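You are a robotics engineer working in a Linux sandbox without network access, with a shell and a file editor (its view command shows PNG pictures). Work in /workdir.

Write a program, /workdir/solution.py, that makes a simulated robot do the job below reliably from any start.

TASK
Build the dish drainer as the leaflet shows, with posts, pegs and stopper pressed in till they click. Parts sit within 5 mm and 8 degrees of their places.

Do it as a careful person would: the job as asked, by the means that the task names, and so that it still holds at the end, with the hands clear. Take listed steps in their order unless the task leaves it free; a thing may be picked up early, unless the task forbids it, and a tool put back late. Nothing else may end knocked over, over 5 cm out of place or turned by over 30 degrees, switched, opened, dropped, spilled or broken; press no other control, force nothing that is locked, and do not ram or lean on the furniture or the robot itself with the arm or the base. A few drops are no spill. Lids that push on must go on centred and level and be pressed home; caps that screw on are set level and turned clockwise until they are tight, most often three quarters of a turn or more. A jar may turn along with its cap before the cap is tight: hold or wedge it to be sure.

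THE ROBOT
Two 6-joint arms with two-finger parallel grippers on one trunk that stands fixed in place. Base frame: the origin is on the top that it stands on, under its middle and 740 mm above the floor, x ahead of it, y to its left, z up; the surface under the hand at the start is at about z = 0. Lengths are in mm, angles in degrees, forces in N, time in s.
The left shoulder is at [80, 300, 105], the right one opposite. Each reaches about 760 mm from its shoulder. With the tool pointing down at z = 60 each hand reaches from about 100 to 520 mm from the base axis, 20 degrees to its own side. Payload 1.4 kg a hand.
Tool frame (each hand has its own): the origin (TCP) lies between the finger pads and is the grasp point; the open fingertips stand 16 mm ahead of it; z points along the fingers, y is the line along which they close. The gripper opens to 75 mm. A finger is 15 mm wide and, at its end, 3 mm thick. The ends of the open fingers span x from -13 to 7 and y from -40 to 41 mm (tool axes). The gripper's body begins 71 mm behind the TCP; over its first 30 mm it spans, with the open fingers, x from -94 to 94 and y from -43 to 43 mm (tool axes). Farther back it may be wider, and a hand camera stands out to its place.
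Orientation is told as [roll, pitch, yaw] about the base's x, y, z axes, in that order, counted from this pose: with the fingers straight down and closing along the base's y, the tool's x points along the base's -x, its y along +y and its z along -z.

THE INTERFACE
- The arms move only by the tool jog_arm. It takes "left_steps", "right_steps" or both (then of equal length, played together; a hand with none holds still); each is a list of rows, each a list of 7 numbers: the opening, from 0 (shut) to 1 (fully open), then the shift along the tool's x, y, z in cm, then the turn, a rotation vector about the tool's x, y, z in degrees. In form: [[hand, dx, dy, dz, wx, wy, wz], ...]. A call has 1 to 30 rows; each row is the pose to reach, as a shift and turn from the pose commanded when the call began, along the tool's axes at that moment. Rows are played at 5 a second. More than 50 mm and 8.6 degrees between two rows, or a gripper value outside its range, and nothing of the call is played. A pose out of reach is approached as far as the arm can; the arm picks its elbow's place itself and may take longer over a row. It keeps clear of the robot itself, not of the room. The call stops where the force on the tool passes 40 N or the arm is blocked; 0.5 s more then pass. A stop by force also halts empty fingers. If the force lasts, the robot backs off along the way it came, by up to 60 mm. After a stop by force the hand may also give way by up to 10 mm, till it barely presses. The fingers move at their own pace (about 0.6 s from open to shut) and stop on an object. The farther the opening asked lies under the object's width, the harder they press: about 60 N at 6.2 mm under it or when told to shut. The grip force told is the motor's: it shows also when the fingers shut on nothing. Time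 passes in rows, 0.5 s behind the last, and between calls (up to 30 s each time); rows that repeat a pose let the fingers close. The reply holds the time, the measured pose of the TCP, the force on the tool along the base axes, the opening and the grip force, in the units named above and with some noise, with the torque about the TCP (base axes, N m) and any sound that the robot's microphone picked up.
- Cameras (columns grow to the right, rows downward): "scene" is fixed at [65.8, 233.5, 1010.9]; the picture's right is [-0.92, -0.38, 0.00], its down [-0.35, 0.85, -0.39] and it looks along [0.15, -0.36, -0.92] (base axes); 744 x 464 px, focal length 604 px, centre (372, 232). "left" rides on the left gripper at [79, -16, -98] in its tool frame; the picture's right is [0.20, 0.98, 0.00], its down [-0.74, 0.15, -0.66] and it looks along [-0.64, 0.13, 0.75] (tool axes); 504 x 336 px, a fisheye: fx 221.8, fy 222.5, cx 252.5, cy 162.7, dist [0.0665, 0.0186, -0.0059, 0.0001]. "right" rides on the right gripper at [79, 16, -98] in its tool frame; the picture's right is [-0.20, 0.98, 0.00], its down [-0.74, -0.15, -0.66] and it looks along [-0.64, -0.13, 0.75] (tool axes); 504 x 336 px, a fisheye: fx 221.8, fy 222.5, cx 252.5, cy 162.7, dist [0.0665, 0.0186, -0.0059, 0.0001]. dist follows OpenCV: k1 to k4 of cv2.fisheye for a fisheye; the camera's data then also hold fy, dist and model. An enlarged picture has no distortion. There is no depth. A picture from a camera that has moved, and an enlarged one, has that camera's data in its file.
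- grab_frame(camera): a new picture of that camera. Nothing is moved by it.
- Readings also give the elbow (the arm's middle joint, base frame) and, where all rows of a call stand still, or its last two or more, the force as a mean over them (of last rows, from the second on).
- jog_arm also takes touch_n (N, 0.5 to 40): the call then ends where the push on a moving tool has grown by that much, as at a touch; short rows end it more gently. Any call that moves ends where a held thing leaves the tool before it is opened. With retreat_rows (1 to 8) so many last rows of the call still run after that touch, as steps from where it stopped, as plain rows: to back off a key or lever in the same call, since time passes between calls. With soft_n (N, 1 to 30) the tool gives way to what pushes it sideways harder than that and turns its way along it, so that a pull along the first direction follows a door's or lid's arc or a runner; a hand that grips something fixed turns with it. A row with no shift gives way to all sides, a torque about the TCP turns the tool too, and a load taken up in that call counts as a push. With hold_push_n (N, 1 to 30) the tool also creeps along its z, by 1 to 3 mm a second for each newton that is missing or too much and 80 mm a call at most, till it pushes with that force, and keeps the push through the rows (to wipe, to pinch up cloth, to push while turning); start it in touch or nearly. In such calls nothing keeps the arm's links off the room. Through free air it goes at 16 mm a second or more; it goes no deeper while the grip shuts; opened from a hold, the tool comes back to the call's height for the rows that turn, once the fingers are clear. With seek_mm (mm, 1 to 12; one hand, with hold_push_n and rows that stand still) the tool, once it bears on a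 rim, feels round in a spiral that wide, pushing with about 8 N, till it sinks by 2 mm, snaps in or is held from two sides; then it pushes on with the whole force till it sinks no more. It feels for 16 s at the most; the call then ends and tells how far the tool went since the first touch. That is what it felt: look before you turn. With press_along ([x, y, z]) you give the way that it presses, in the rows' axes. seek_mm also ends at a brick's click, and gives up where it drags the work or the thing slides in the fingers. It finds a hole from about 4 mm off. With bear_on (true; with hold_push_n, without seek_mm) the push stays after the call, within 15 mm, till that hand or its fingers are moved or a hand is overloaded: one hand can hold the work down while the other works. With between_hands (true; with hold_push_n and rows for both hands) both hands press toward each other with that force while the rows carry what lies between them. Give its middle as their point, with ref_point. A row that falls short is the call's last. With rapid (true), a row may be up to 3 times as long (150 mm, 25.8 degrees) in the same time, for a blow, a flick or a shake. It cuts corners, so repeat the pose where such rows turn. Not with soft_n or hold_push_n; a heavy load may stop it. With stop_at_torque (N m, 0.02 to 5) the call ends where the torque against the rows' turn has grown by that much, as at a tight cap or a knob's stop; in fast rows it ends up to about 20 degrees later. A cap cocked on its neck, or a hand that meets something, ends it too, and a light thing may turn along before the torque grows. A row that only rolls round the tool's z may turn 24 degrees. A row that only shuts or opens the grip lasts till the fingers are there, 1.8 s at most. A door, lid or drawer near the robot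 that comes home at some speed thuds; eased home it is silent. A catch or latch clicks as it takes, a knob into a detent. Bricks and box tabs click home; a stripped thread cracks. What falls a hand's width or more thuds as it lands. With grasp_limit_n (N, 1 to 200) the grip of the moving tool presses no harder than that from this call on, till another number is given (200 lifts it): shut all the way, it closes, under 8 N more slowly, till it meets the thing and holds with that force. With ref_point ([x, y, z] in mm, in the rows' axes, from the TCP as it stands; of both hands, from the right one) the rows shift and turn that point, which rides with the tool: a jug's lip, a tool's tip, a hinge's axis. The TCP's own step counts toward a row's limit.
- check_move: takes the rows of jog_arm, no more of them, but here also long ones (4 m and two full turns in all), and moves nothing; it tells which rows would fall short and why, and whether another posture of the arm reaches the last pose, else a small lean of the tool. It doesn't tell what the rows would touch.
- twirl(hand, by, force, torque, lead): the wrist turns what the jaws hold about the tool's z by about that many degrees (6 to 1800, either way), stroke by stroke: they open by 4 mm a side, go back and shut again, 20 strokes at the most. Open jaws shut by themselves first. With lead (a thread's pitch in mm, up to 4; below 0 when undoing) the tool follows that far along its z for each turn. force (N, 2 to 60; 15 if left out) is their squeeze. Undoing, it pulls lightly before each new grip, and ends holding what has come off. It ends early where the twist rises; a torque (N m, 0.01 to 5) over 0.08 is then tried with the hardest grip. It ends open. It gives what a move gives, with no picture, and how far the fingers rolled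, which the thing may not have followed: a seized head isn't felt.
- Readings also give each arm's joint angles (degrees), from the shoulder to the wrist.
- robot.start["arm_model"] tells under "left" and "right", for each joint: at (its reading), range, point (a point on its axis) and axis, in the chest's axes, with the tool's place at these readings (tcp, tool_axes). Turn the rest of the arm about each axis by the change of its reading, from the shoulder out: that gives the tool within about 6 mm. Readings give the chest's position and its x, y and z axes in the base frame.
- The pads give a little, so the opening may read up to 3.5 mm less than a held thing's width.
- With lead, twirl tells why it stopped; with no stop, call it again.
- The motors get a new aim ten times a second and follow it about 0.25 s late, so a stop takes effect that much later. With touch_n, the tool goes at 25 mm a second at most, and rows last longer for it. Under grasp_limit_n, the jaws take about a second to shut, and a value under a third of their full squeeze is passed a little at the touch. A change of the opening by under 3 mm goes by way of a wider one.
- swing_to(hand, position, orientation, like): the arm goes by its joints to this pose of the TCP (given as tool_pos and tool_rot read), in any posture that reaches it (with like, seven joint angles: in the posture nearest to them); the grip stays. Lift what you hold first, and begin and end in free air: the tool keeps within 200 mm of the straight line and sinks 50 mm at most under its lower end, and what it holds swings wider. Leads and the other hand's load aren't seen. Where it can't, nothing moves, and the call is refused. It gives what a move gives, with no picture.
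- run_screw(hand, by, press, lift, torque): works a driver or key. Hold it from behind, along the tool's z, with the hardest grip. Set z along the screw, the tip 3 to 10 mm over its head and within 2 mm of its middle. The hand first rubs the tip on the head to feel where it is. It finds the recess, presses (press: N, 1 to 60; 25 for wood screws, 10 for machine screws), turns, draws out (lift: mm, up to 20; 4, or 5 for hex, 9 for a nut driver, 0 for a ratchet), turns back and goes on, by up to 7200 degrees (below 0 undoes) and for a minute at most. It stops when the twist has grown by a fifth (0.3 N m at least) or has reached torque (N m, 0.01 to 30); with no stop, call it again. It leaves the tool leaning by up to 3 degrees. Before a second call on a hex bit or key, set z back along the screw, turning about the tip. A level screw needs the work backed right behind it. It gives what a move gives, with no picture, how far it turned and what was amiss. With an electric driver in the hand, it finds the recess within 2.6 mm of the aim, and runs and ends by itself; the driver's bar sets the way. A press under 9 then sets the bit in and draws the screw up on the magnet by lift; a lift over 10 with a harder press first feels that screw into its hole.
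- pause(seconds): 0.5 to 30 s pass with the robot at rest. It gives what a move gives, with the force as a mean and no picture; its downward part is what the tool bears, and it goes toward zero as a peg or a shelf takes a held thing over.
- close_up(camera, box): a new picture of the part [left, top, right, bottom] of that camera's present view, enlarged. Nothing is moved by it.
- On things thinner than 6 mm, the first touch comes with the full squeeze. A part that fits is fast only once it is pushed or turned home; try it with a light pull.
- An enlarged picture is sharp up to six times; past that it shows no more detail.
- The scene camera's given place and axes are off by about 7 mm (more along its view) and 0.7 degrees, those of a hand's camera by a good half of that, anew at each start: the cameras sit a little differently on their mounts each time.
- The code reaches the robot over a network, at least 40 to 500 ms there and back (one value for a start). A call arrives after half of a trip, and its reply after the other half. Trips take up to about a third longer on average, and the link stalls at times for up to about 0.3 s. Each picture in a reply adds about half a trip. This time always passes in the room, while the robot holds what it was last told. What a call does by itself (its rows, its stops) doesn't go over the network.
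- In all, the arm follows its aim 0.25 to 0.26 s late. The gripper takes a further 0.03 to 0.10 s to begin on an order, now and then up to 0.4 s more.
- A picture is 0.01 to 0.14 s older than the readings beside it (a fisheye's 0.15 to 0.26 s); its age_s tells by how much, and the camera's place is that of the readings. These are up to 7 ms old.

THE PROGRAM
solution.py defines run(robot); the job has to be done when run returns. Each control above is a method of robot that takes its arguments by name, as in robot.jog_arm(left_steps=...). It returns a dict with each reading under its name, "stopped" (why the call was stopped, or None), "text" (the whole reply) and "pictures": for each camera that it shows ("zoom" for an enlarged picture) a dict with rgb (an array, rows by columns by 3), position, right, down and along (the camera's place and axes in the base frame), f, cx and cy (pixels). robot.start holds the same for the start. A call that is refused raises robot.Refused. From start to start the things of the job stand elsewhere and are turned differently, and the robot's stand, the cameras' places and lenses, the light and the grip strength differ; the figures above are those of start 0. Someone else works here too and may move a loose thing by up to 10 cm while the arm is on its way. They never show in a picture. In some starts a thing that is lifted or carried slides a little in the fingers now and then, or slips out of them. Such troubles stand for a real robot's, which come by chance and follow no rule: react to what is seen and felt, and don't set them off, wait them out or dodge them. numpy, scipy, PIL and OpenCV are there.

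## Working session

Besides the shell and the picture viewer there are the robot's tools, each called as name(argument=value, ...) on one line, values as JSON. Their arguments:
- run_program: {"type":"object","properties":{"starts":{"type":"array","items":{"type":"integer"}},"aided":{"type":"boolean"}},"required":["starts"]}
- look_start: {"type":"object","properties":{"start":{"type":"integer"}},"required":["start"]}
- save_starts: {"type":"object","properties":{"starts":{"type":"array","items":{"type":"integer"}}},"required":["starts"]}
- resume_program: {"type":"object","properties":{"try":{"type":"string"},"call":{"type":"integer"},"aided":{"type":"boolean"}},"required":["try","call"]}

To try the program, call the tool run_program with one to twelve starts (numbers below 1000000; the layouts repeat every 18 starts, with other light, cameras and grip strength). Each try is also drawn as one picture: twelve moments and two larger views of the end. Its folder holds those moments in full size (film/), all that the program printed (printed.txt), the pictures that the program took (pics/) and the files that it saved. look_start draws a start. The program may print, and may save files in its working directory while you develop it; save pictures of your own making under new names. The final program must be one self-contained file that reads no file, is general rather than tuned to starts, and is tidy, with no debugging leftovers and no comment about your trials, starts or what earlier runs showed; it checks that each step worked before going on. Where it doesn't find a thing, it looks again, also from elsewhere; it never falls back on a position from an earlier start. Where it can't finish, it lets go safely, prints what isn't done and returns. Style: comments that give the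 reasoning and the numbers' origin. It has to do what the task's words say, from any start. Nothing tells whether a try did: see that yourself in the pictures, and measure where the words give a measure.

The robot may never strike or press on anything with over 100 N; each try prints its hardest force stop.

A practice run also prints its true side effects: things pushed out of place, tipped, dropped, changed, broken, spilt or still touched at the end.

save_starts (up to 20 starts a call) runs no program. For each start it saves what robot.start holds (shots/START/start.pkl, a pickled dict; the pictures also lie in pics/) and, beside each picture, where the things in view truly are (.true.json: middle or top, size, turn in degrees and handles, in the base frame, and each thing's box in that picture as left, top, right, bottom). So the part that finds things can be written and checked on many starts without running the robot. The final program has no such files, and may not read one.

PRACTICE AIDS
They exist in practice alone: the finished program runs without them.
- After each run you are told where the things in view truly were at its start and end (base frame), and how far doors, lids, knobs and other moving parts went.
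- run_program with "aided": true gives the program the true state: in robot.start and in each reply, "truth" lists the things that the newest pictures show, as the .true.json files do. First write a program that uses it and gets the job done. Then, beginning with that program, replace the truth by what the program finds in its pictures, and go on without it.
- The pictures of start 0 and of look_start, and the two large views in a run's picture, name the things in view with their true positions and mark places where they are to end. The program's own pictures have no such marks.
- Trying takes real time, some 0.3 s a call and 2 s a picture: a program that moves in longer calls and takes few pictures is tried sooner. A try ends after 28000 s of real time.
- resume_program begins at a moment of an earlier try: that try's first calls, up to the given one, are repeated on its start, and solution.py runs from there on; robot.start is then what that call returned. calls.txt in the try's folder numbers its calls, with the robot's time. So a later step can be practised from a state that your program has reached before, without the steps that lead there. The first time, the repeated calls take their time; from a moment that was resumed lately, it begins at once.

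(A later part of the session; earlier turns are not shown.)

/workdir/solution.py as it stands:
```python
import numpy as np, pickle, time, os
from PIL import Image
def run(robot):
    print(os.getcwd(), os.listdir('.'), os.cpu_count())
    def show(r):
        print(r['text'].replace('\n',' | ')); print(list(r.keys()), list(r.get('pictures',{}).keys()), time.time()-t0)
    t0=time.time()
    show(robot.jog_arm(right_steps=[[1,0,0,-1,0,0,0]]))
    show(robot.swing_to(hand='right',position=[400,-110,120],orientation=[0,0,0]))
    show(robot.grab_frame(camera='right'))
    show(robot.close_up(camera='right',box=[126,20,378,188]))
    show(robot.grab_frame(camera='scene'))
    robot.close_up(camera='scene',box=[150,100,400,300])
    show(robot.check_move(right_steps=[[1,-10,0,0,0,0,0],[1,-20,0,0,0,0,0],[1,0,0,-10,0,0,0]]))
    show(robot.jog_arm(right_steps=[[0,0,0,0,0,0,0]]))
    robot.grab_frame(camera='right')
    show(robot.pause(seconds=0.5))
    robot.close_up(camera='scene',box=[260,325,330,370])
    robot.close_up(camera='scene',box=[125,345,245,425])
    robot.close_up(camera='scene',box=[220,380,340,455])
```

View /workdir/tmp/a.png

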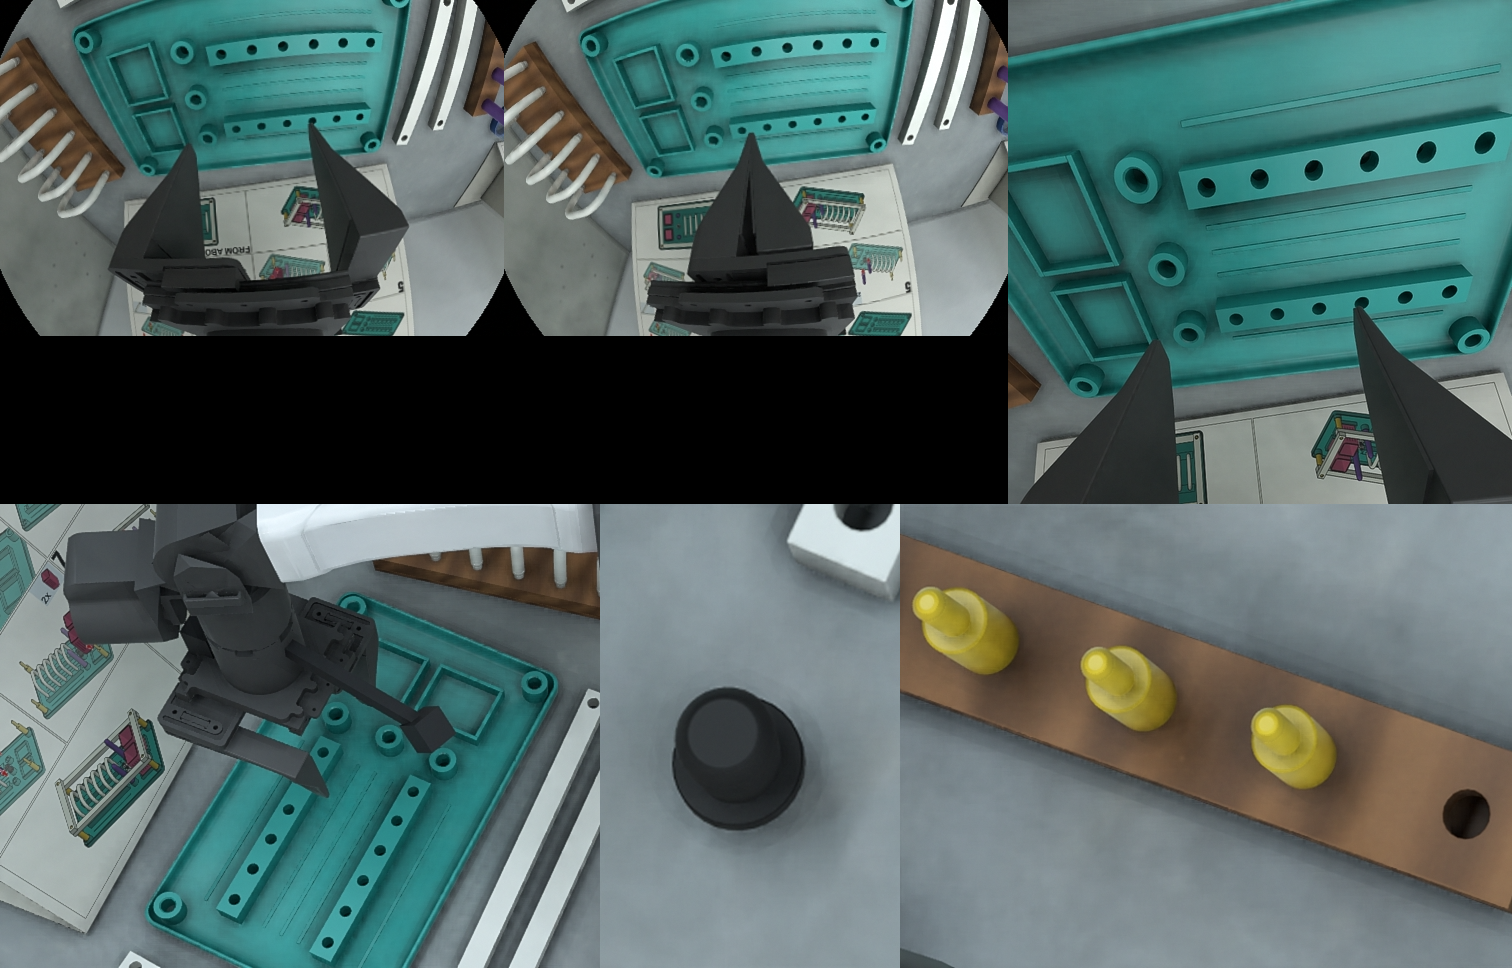

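```bash
cd /workdir; mkdir -p src; cat > src/a_base.py <<'E'
import math
import numpy as np
import cv2
from scipy.spatial.transform import Rotation
from scipy.ndimage import map_coordinates

# ---------------------------------------------------------------- rigid motions


def rot(vec):
    """Rotation matrix of a rotation vector in radians."""
    return cv2.Rodrigues(np.asarray(vec, float).reshape(3, 1))[0]


def rotvec(R):
    return Rotation.from_matrix(R[:3, :3]).as_rotvec()


def pose(p=(0, 0, 0), R=None):
    T = np.eye(4)
    T[:3, 3] = p
    if R is not None:
        T[:3, :3] = R
    return T


def inv(T):
    return pose(-T[:3, :3].T @ T[:3, 3], T[:3, :3].T)


def apply(T, pts):
    return np.asarray(pts, float) @ T[:3, :3].T + T[:3, 3]


def rz(deg):
    return rot([0, 0, math.radians(deg)])


def ry(deg):
    return rot([0, math.radians(deg), 0])


def rx(deg):
    return rot([math.radians(deg), 0, 0])


def flat(x, y, yaw=0.0, z=0.0):
    """Pose of an upright thing."""
    return pose([x, y, z], rz(yaw))


def yaw_of(T):
    return math.degrees(math.atan2(T[1, 0], T[0, 0]))


def wrap(deg, period=360.0):
    return (deg + period / 2) % period - period / 2


def unit(v):
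    v = np.asarray(v, float)
    return v / np.maximum(np.linalg.norm(v, axis=-1, keepdims=True), 1e-9)


def gap(A, B):
    """Distance (mm) and angle (degrees) between two poses."""
    return (float(np.linalg.norm(A[:3, 3] - B[:3, 3])),
            math.degrees(np.linalg.norm(rotvec(A[:3, :3].T @ B[:3, :3]))))


def blend(A, B, s):
    R = A[:3, :3] @ rot(s * rotvec(A[:3, :3].T @ B[:3, :3]))
    return pose(A[:3, 3] + s * (B[:3, 3] - A[:3, 3]), R)


def raised(T, dz):
    return pose([0, 0, dz]) @ T


DOWN = np.diag([-1.0, 1.0, -1.0])  # the tool's axes at roll = pitch = yaw = 0


def read_pose(reply, hand):
    R = Rotation.from_euler('xyz', reply[hand + '_tool_rot'], degrees=True).as_matrix()
    return pose(reply[hand + '_tool_pos'], R @ DOWN)


def tool_pose(p, yaw, lean=0.0):
    """Tool at p with its back towards heading `yaw`; `lean` swings the fingers that way."""
    return pose(p, rz(yaw) @ ry(-lean) @ DOWN)
E
cat > tmp/kin0.py <<'E'
JOINTS=[0,1,3,4,5,6]
class Chain:
    def __init__(s,start,hand):
        m=start['arm_model'][hand]
        C=pose(start['chest position'],np.array(start['chest axes']).T)
        s.q0=np.radians(np.array(m['at'])[JOINTS]); s.lim=np.radians(np.array(m['range'])[JOINTS])
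        s.pt=apply(C,np.array(m['point'])[JOINTS]); s.ax=unit(np.array(m['axis'])[JOINTS]@C[:3,:3].T)
        U,_,V=np.linalg.svd(np.array(m['tool_axes']).T)
        s.T0=C@pose(m['tcp'],U@V)
    def fk(s,q,jac=False):
        T=np.eye(4); P=[];A=[]
        for i in range(6):
            P.append(apply(T,s.pt[i]));A.append(T[:3,:3]@s.ax[i])
            R=rot(s.ax[i]*(q[i]-s.q0[i])); T=T@pose(s.pt[i]-R@s.pt[i],R)
        T=T@s.T0
        if not jac: return T
        P=np.array(P);A=np.array(A)
        return T,np.vstack([np.cross(A,T[:3,3]-P).T,A.T]),P,A
    def ik(s,T,q=None):
        q=(s.q0 if q is None else q).copy()
        for _ in range(60):
            F,J,_,_=s.fk(q,True)
            e=np.r_[T[:3,3]-F[:3,3],200*rotvec(T[:3,:3]@F[:3,:3].T)]
            if np.linalg.norm(e)<0.05: return q
            J=J.copy();J[3:]*=200
            d=np.linalg.solve(J.T@J+25*np.eye(6),J.T@e); d*=min(1,0.4/np.abs(d).max())
            q=np.clip(q+d,s.lim[:,0],s.lim[:,1])
        return None
E
cat > tmp/exp1.py <<'E'
import pickle
def run(robot):
    log=[]
    def rec(tag,r):
        log.append((tag,r)); return r
    rec('start',robot.start)
    for b in [[255,150,355,212],[340,150,440,212],[255,210,355,272],[340,210,440,272],[240,135,460,275],[430,140,560,270],[395,345,475,400],[110,355,170,395],[185,160,285,222],[185,270,285,335],[110,110,210,200],[120,190,200,300],[240,270,350,350]]:
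        rec('zoom',robot.close_up(camera='scene',box=b))
    rng=np.random.default_rng(0)
    for hand in ['right','left']:
        ch=Chain(robot.start,hand)
        sy=-1 if hand=='right' else 1
        cmd=tool_pose([390,-100 if sy<0 else 60,125],0,5)
        e=Rotation.from_matrix(cmd[:3,:3]@DOWN).as_euler('xyz',degrees=True)
        if hand=='left':
            rec('mv',robot.jog_arm(left_steps=[[1,0,0,-1.5,0,0,0]]))
        r=rec('swing',robot.swing_to(hand=hand,position=cmd[:3,3].tolist(),orientation=e.tolist()))
        def go(T,op=0.3,tag='go'):
            nonlocal cmd
            d,a=gap(cmd,T); n=max(1,int(math.ceil(max(d/40,a/8))))
            rows=[]
            for k in range(1,n+1):
                D=inv(cmd)@blend(cmd,T,k/n)
                rows.append([op]+(D[:3,3]/10).tolist()+np.degrees(rotvec(D)).tolist())
            r=robot.jog_arm(**{hand+'_steps':rows}); cmd=T
            r['cmd']=T; r['hand']=hand
            return rec(tag,r)
        def pic():
            r=rec('pause',robot.pause(seconds=0.5)); r['cmd']=cmd; r['hand']=hand
            p=rec('pic',robot.grab_frame(camera=hand)); p['hand']=hand
        n=0
        while n<(26 if sy<0 else 12):
            p=[rng.uniform(340,440),rng.uniform(-190,20) if sy<0 else rng.uniform(-80,60),rng.uniform(70,130)]
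            az=math.degrees(math.atan2(p[1]-sy*300,p[0]-60))
            T=tool_pose(p,float(np.clip(az+rng.uniform(-100,100),-100,100)),rng.uniform(-8,20))
            q=ch.ik(T)
            if q is None or np.any(q<ch.lim[:,0]+0.04) or np.any(q>ch.lim[:,1]-0.04) or q[2]<0.35: continue
            if any(ch.ik(blend(cmd,T,s),q) is None for s in(.25,.5,.75)): continue
            go(T); pic(); n+=1
        if hand=='right':
            go(tool_pose([400,-120,90],0,0)); pic()
            for ax in range(4):
                for s in [1]*5+[-1]*8+[1]*3:
                    T=cmd.copy()
                    if ax<3: T[ax,3]+=s*0.7
                    else: T[:3,:3]=rz(s*0.4)@T[:3,:3]
                    go(T,tag='step%d'%ax)
            for k in range(4):
                r=rec('creep',robot.pause(seconds=1)); r['cmd']=cmd; r['hand']=hand
            pic()
            go(tool_pose([400,-297,135],0,0))
    pickle.dump(log,open('log.pkl','wb'))
E
cat src/a_base.py tmp/kin0.py tmp/exp1.py > solution.py; python3 -c "
import pickle,solution as S,numpy as np
s=pickle.load(open('shots/8/start.pkl','rb'))
ch=S.Chain(s,'right')
print(ch.fk(ch.q0).round(3)); print(S.read_pose(s,'right').round(3))
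for z in (15,60,100,130,160,200):
  for lean in (0,15,30,45):
    ok=[r for r in range(60,720,5) if ch.ik(S.tool_pose([60+r,-300,z],0,lean)) is not None]
    segs=np.split(ok,np.where(np.diff(ok)>5)[0]+1)
    print(z,lean,[(int(g[0]),int(g[-1])) for g in segs if len(g)],end=' | ')
  print()
"
```

```text
[[-1.000e+00  8.000e-03  9.000e-03  3.994e+02]
 [ 9.000e-03  1.000e+00  7.000e-03 -2.967e+02]
 [-9.000e-03  7.000e-03 -1.000e+00  1.307e+02]
 [ 0.000e+00  0.000e+00  0.000e+00  1.000e+00]]
[[-1.000e+00  9.000e-03  9.000e-03  3.997e+02]
 [ 9.000e-03  1.000e+00  7.000e-03 -2.966e+02]
 [-9.000e-03  7.000e-03 -1.000e+00  1.308e+02]
 [ 0.000e+00  0.000e+00  0.000e+00  1.000e+00]]
15 0 [(60, 465)] | 15 15 [(60, 530)] | 15 30 [(60, 595)] | 15 45 [(130, 660)] | 
60 0 [(60, 440)] | 60 15 [(60, 515)] | 60 30 [(60, 580)] | 60 45 [(100, 650)] | 
100 0 [(60, 410)] | 100 15 [(60, 495)] | 100 30 [(60, 565)] | 100 45 [(65, 635)] | 
130 0 [(70, 375)] | 130 15 [(60, 475)] | 130 30 [(60, 550)] | 130 45 [(60, 620)] | 
160 0 [(125, 320)] | 160 15 [(80, 450)] | 160 30 [(60, 530)] | 160 45 [(60, 605)] | 
200 0 [] | 200 15 [(130, 400)] | 200 30 [(80, 500)] | 200 45 [(60, 580)] | 
```

run_program(starts=[8], aided=true)

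```text
start 8: the program ran to its end; ended at 277 s after 204 calls; force stops 0; side effects: none; picture: runs/005_start8/film.png
truly, at the start (base frame, mm): drip tray middle [412.0, -67.0, 11.0], turned -92.0 degrees; plate hoop middle [248.0, -361.0, 47.0], turned 17.0 degrees; plate hoop middle [282.0, -351.0, 47.0], turned 17.0 degrees; plate hoop middle [317.0, -341.0, 47.0], turned 17.0 degrees; plate hoop middle [351.0, -330.0, 47.0], turned 17.0 degrees; plate hoop middle [386.0, -320.0, 47.0], turned 17.0 degrees; plate hoop middle [420.0, -310.0, 47.0], turned 17.0 degrees; cutlery cup middle [156.0, -355.0, 40.0], turned 15.0 degrees; cutlery cup middle [79.0, -136.0, 40.0], turned -133.0 degrees; long rail middle [188.0, -18.0, 7.0], turned -96.0 degrees; short rail middle [422.0, 131.0, 7.0], turned -5.0 degrees; long rail middle [271.0, -37.0, 7.0], turned -91.0 degrees; short rail middle [323.0, 198.0, 7.0], turned -4.0 degrees; corner post middle [374.0, 278.0, 50.0], turned 84.0 degrees; corner post middle [418.0, 273.0, 50.0], turned 84.0 degrees; corner post middle [461.0, 269.0, 50.0], turned 84.0 degrees
truly, at the end (base frame, mm): drip tray middle [412.0, -67.0, 11.0], turned -92.0 degrees; plate hoop middle [248.0, -361.0, 47.0], turned 17.0 degrees; plate hoop middle [282.0, -351.0, 47.0], turned 17.0 degrees; plate hoop middle [317.0, -341.0, 47.0], turned 17.0 degrees; plate hoop middle [351.0, -330.0, 47.0], turned 17.0 degrees; plate hoop middle [386.0, -320.0, 47.0], turned 17.0 degrees; plate hoop middle [420.0, -310.0, 47.0], turned 17.0 degrees; cutlery cup middle [156.0, -355.0, 40.0], turned 15.0 degrees; cutlery cup middle [79.0, -136.0, 40.0], turned -133.0 degrees; long rail middle [188.0, -18.0, 7.0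], turned -96.0 degrees; short rail middle [422.0, 131.0, 7.0], turned -5.0 degrees; long rail middle [271.0, -37.0, 7.0], turned -91.0 degrees; short rail middle [323.0, 198.0, 7.0], turned -4.0 degrees; corner post middle [374.0, 278.0, 50.0], turned 84.0 degrees; corner post middle [418.0, 273.0, 50.0], turned 84.0 degrees; corner post middle [461.0, 269.0, 50.0], turned 84.0 degrees
```

```bash
cd /workdir; cp solution.py tmp/S1.py; cat > tmp/an1.py <<'E'
import sys; sys.path.insert(0,'tmp')
import pickle,numpy as np
from S1 import *
np.set_printoptions(precision=2,suppress=True,linewidth=200)
log=pickle.load(open('runs/005_start8/log.pkl','rb'))
ch={h:Chain(log[0][1],h) for h in('left','right')}
E=[]
for tag,r in log:
    if 'cmd' not in r: continue
    h=r['hand'];T=read_pose(r,h);C=r['cmd']
    q=np.radians(np.array(r[h+'_joint angles'])[JOINTS])
    F=ch[h].fk(q); qc=ch[h].ik(C,q)
    if tag in('go','pause'):
        E.append((tag,np.r_[T[:3,3]-C[:3,3],np.degrees(rotvec(T@inv(C))),np.degrees(q-qc),gap(F,T)]))
        if r['stopped']: print(r['stopped'])
    else: print(tag,C[:3,3],T[:3,3]-C[:3,3],np.degrees(rotvec(T@inv(C))),np.degrees(q-qc).round(1),np.array(r[h+'_ft_force']).round(0)) if tag!='step1' else None
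for t in('go','pause'):
    a=np.array([e for k,e in E if k==t]); print(t,a.mean(0),'\n',a.std(0),'\n',np.abs(a).max(0))
E
python3 tmp/an1.py
```

```text
step0 [ 400.7 -120.    90. ] [0.8 0.3 1.3] [-0.1 -0.8 -0.7] [ 0.1 -0.6  0.5 -0.5  0.5  0.8] [-6. -3. -1.]
step0 [ 401.4 -120.    90. ] [0.1 0.1 0.9] [-0.2 -0.7 -0.7] [ 0.1 -0.7  0.8 -0.6  0.5  0.9] [-4. -2. -2.]
step0 [ 402.1 -120.    90. ] [ 1.  -0.1  0.4] [-0.2 -0.7 -0.7] [ 0.1 -0.5  0.7 -0.7  0.5  0.7] [-5. -2. -1.]
step0 [ 402.8 -120.    90. ] [ 0.3 -0.1  0.4] [-0.2 -0.7 -0.7] [ 0.2 -0.7  1.  -0.8  0.5  0.8] [-6. -2. -1.]
step0 [ 403.5 -120.    90. ] [0.  0.  0.9] [-0.2 -0.7 -0.7] [ 0.1 -0.8  0.9 -0.8  0.5  0.8] [-6. -3. -1.]
step0 [ 402.8 -120.    90. ] [0.8 0.2 0.4] [-0.2 -0.7 -0.7] [ 0.1 -0.5  0.6 -0.7  0.5  0.8] [-5. -2. -1.]
step0 [ 402.1 -120.    90. ] [ 1.3 -0.1  0.6] [-0.2 -0.7 -0.7] [ 0.  -0.3  0.4 -0.5  0.5  0.7] [1. 1. 0.]
step0 [ 401.4 -120.    90. ] [1.8 0.3 0.5] [-0.2 -0.7 -0.6] [ 0.1 -0.2  0.1 -0.3  0.5  0.7] [-1.  1. -1.]
step0 [ 400.7 -120.    90. ] [ 1.2  0.6 -0.2] [-0.3 -0.5 -0.5] [ 0.1 -0.1  0.  -0.3  0.5  0.6] [3. 1. 2.]
step0 [ 400. -120.   90.] [ 1.9  0.6 -0.2] [-0.3 -0.5 -0.5] [ 0.1  0.1 -0.2 -0.2  0.5  0.6] [3. 2. 0.]
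step0 [ 399.3 -120.    90. ] [ 1.6  0.2 -0.7] [-0.4 -0.3 -0.4] [ 0.1  0.3 -0.2 -0.1  0.5  0.6] [4. 1. 2.]
step0 [ 398.6 -120.    90. ] [ 0.7 -0.3 -1.8] [-0.5  0.  -0.4] [ 0.1  0.3 -0.1 -0.   0.4  0.5] [5. 3. 1.]
step0 [ 397.9 -120.    90. ] [ 1.  -0.2 -1.7] [-0.5  0.  -0.4] [ 0.1  0.4 -0.3  0.1  0.4  0.5] [6. 2. 1.]
step0 [ 398.6 -120.    90. ] [ 0.2 -0.2 -1.7] [-0.5  0.  -0.4] [ 0.1  0.2 -0.  -0.   0.4  0.5] [6. 2. 1.]
step0 [ 399.3 -120.    90. ] [ 0.6 -0.8 -0.9] [-0.4 -0.1 -0.5] [ 0.1  0.1  0.1 -0.1  0.4  0.6] [-2. -1. -1.]
step0 [ 400. -120.   90.] [ 0.  -0.8 -0.8] [-0.4 -0.2 -0.5] [ 0.1 -0.1  0.3 -0.2  0.4  0.6] [-2.  0. -1.]
step2 [ 400.  -120.    90.7] [ 0.9 -0.2 -0.2] [-0.3 -0.4 -0.4] [ 0.1 -0.1  0.2 -0.3  0.4  0.5] [-3. -2. -2.]
step2 [ 400.  -120.    91.4] [ 0.9 -0.2  0. ] [-0.3 -0.4 -0.4] [ 0.1 -0.1  0.2 -0.4  0.4  0.5] [-2. -1. -1.]
step2 [ 400.  -120.    92.1] [ 0.8 -0.2 -0.6] [-0.3 -0.4 -0.4] [ 0.1 -0.1  0.4 -0.4  0.4  0.5] [ 1. -0. -1.]
step2 [ 400.  -120.    92.8] [ 1.2 -0.3 -0.8] [-0.2 -0.4 -0.4] [-0.  -0.1  0.3 -0.5  0.4  0.5] [-4. -2. -3.]
step2 [ 400.  -120.    93.5] [ 1.2 -0.1 -0.5] [-0.3 -0.4 -0.4] [-0.  -0.2  0.3 -0.5  0.4  0.5] [-4. -2. -1.]
step2 [ 400.  -120.    92.8] [ 1.3 -0.2  0.1] [-0.3 -0.4 -0.5] [-0.  -0.1  0.1 -0.3  0.4  0.5] [-3. -1. -2.]
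step2 [ 400.  -120.    92.1] [ 1.4 -0.2  0.9] [-0.2 -0.4 -0.5] [-0.  -0.1 -0.  -0.1  0.4  0.5] [-3. -2. -2.]
step2 [ 400.  -120.    91.4] [ 0.1 -0.6  0.5] [-0.3 -0.2 -0.4] [-0.  -0.1  0.1  0.   0.4  0.5] [2. 1. 1.]
step2 [ 400.  -120.    90.7] [ 0.2 -0.6  0.8] [-0.4 -0.2 -0.4] [-0.  -0.  -0.1  0.1  0.4  0.5] [-3. -2. -0.]
step2 [ 400. -120.   90.] [ 0.3 -0.5  1.5] [-0.4 -0.2 -0.4] [-0.  -0.  -0.2  0.3  0.4  0.5] [-2. -2.  0.]
step2 [ 400.  -120.    89.3] [-0.2 -1.5  0.9] [-0.4  0.1 -0.5] [-0.1 -0.  -0.1  0.4  0.4  0.4] [2. 1. 2.]
step2 [ 400.  -120.    88.6] [-0.5 -0.8  1.6] [-0.5  0.1 -0.4] [ 0.1 -0.  -0.3  0.6  0.4  0.5] [1. 0. 2.]
step2 [ 400.  -120.    87.9] [-0.6 -1.2  1.7] [-0.5  0.1 -0.5] [-0.   0.  -0.4  0.7  0.4  0.5] [ 1. -1.  1.]
step2 [ 400.  -120.    88.6] [-0.6 -0.8  0.6] [-0.4  0.1 -0.4] [ 0.1 -0.  -0.1  0.3  0.4  0.5] [1. 1. 2.]
step2 [ 400.  -120.    89.3] [-0.7 -0.9  0. ] [-0.5  0.1 -0.4] [ 0.1 -0.1  0.1  0.2  0.4  0.5] [1. 2. 1.]
step2 [ 400. -120.   90.] [-0.8 -1.  -0.5] [-0.5  0.1 -0.4] [ 0.1 -0.1  0.3  0.1  0.4  0.5] [0. 1. 0.]
step3 [ 400. -120.   90.] [ 0.1 -1.1 -0.1] [-0.4  0.  -0.8] [-0.  -0.   0.2  0.   0.4  0.8] [-3. -1. -2.]
step3 [ 400. -120.   90.] [ 0.1 -1.2 -0.1] [-0.4 -0.1 -0.7] [-0.1 -0.2  0.3  0.   0.4  0.7] [2. 1. 2.]
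step3 [ 400. -120.   90.] [-0.2 -1.3 -0.3] [-0.4  -0.01 -0.7 ] [-0.  -0.2  0.4  0.   0.4  0.7] [2. 2. 0.]
step3 [ 400. -120.   90.] [-0.3 -0.8  0.1] [-0.4  -0.11 -0.7 ] [ 0.  -0.2  0.3 -0.   0.4  0.7] [-3. -1. -2.]
step3 [ 400. -120.   90.] [-0.3 -1.1  0. ] [-0.3  -0.11 -0.7 ] [ 0.  -0.3  0.4 -0.   0.4  0.7] [2. 2. 1.]
step3 [ 400. -120.   90.] [-0.7 -1.5 -0.1] [-0.4  -0.01 -0.3 ] [-0.1 -0.3  0.5 -0.   0.3  0.2] [2. 2. 1.]
step3 [ 400. -120.   90.] [ 0.3 -1.2  0.3] [-0.3  -0.21 -0.  ] [-0.  -0.1  0.1 -0.   0.3 -0.1] [-4. -2. -1.]
step3 [ 400. -120.   90.] [-0.8 -1.3 -0.3] [-0.4  -0.01  0.5 ] [ 0.1 -0.2  0.5 -0.1  0.3 -0.4] [4. 2. 2.]
step3 [ 400. -120.   90.] [ 0.  -1.5  0.1] [-0.3 -0.1  0.4] [-0.  -0.1  0.1  0.   0.3 -0.4] [-4. -2. -2.]
step3 [ 400. -120.   90.] [ 0.1 -1.4  0.2] [-0.3 -0.1  0.8] [-0.  -0.   0.1  0.1  0.3 -0.7] [-4. -2. -2.]
step3 [ 400. -120.   90.] [-1.2 -1.5 -0.7] [-0.4  0.2  0.7] [ 0.  -0.1  0.4 -0.   0.3 -0.7] [2. 0. 1.]
step3 [ 400. -120.   90.] [-1.  -1.4 -0.6] [-0.4  0.2  0.6] [ 0.1 -0.   0.2  0.1  0.3 -0.5] [ 1. -0. -1.]
step3 [ 400. -120.   90.] [-0.1 -1.3 -0.1] [-0.4   0.01  0.6 ] [ 0.  -0.  -0.   0.1  0.3 -0.6] [-4. -2. -1.]
step3 [ 400. -120.   90.] [-0.9 -1.  -0.9] [-0.4  0.1  0.3] [ 0.1 -0.   0.2  0.   0.3 -0.2] [3. 1. 0.]
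step3 [ 400. -120.   90.] [-0.5 -1.4 -0.7] [-0.4  0.1 -0.2] [-0.1 -0.1  0.3  0.1  0.3  0.1] [-3. -1. -2.]
step3 [ 400. -120.   90.] [-0.4 -0.7 -0.1] [-0.4  0.  -0.5] [-0.  -0.1  0.3  0.1  0.3  0.5] [-3. -1. -1.]
creep [ 400. -120.   90.] [-0.3 -0.7  0. ] [-0.3  0.  -0.4] [-0.  -0.1  0.2  0.1  0.3  0.5] [-2. -1. -2.]
creep [ 400. -120.   90.] [-0.2 -0.6  0. ] [-0.3  0.  -0.4] [-0.  -0.1  0.2  0.1  0.3  0.5] [-2. -1. -1.]
creep [ 400. -120.   90.] [-0.2 -0.6  0.1] [-0.3  0.  -0.4] [-0.  -0.1  0.2  0.1  0.3  0.5] [-1. -1. -1.]
creep [ 400. -120.   90.] [-0.1 -0.6  0.2] [-0.3  0.  -0.4] [-0.  -0.1  0.2  0.1  0.3  0.5] [-1. -0. -0.]
go [ 0.28  0.54 -0.51  0.02 -0.03 -0.21  0.08 -0.03  0.18 -0.36  0.07  0.45  0.48  0.08] 
 [2.53 2.19 1.76 0.64 0.73 1.59 0.13 0.34 0.39 0.71 0.72 1.54 0.2  0.03] 
 [5.4  5.46 3.37 1.43 1.72 2.54 0.3  0.89 0.89 1.42 1.81 2.5  1.01 0.17]
pause [-0.    0.37 -0.35  0.02 -0.01 -0.08  0.07 -0.04  0.17 -0.19  0.02  0.22  0.44  0.08] 
 [1.41 1.42 1.58 0.39 0.44 0.59 0.12 0.3  0.33 0.4  0.42 0.57 0.19 0.04] 
 [3.7  3.56 3.08 0.8  0.86 0.84 0.36 0.79 0.67 0.85 0.72 0.97 0.9  0.21]
```

```bash
cd /workdir; cat > tmp/an2.py <<'E'
import sys; sys.path.insert(0,'tmp')
import pickle,numpy as np,cv2
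from S1 import *
log=pickle.load(open('runs/005_start8/log.pkl','rb'))
Z=[r['pictures']['zoom'] for t,r in log if t=='zoom']
def proj(p,X):
    d=X-p['position']; z=d@p['along']
    return np.stack([p['cx']+p['f']*(d@p['right'])/z,p['cy']+p['f']*(d@p['down'])/z],-1)
def top(p,T,z,ur,vr,s):
    u,v=np.meshgrid(np.arange(ur[0],ur[1],1/s),np.arange(vr[1],vr[0],-1/s))
    uv=proj(p,apply(T,np.stack([u,v,np.full_like(u,z)],-1))).astype(np.float32)
    return cv2.remap(p['rgb'],uv[...,0],uv[...,1],cv2.INTER_CUBIC)
T=flat(412,-67,-92)
ims=[top(Z[i],T,20,(-185,185),(-120,120),4) for i in range(5)]
out=ims[4]
for a in ims[:4]:
    m=cv2.erode((a.sum(2)>0).astype(np.uint8),np.ones((5,5)))>0; out[m]=a[m]
for u in range(-180,181,10):
    x=(u+185)*4; cv2.line(out,(x,0),(x,10),(255,0,0)); 
    if u%20==0: cv2.putText(out,str(u),(x-12,24),0,0.4,(255,255,0))
for v in range(-110,111,10):
    y=(120-v)*4; cv2.line(out,(0,y),(10,y),(255,0,0)); cv2.putText(out,str(v),(12,y+4),0,0.4,(255,255,0))
cv2.imwrite('tmp/a.png',out[...,::-1])
im=np.vstack([np.hstack([Z[5]['rgb'][:,150:650],Z[6]['rgb'][:,150:650],Z[7]['rgb'][:,150:650]]),np.hstack([Z[10]['rgb'][:,150:650],Z[11]['rgb'][:,150:650],Z[9]['rgb'][:,150:650]])])
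cv2.imwrite('tmp/b.png',im[...,::-1])
E
python3 tmp/an2.py
```

```text
(no output)
```

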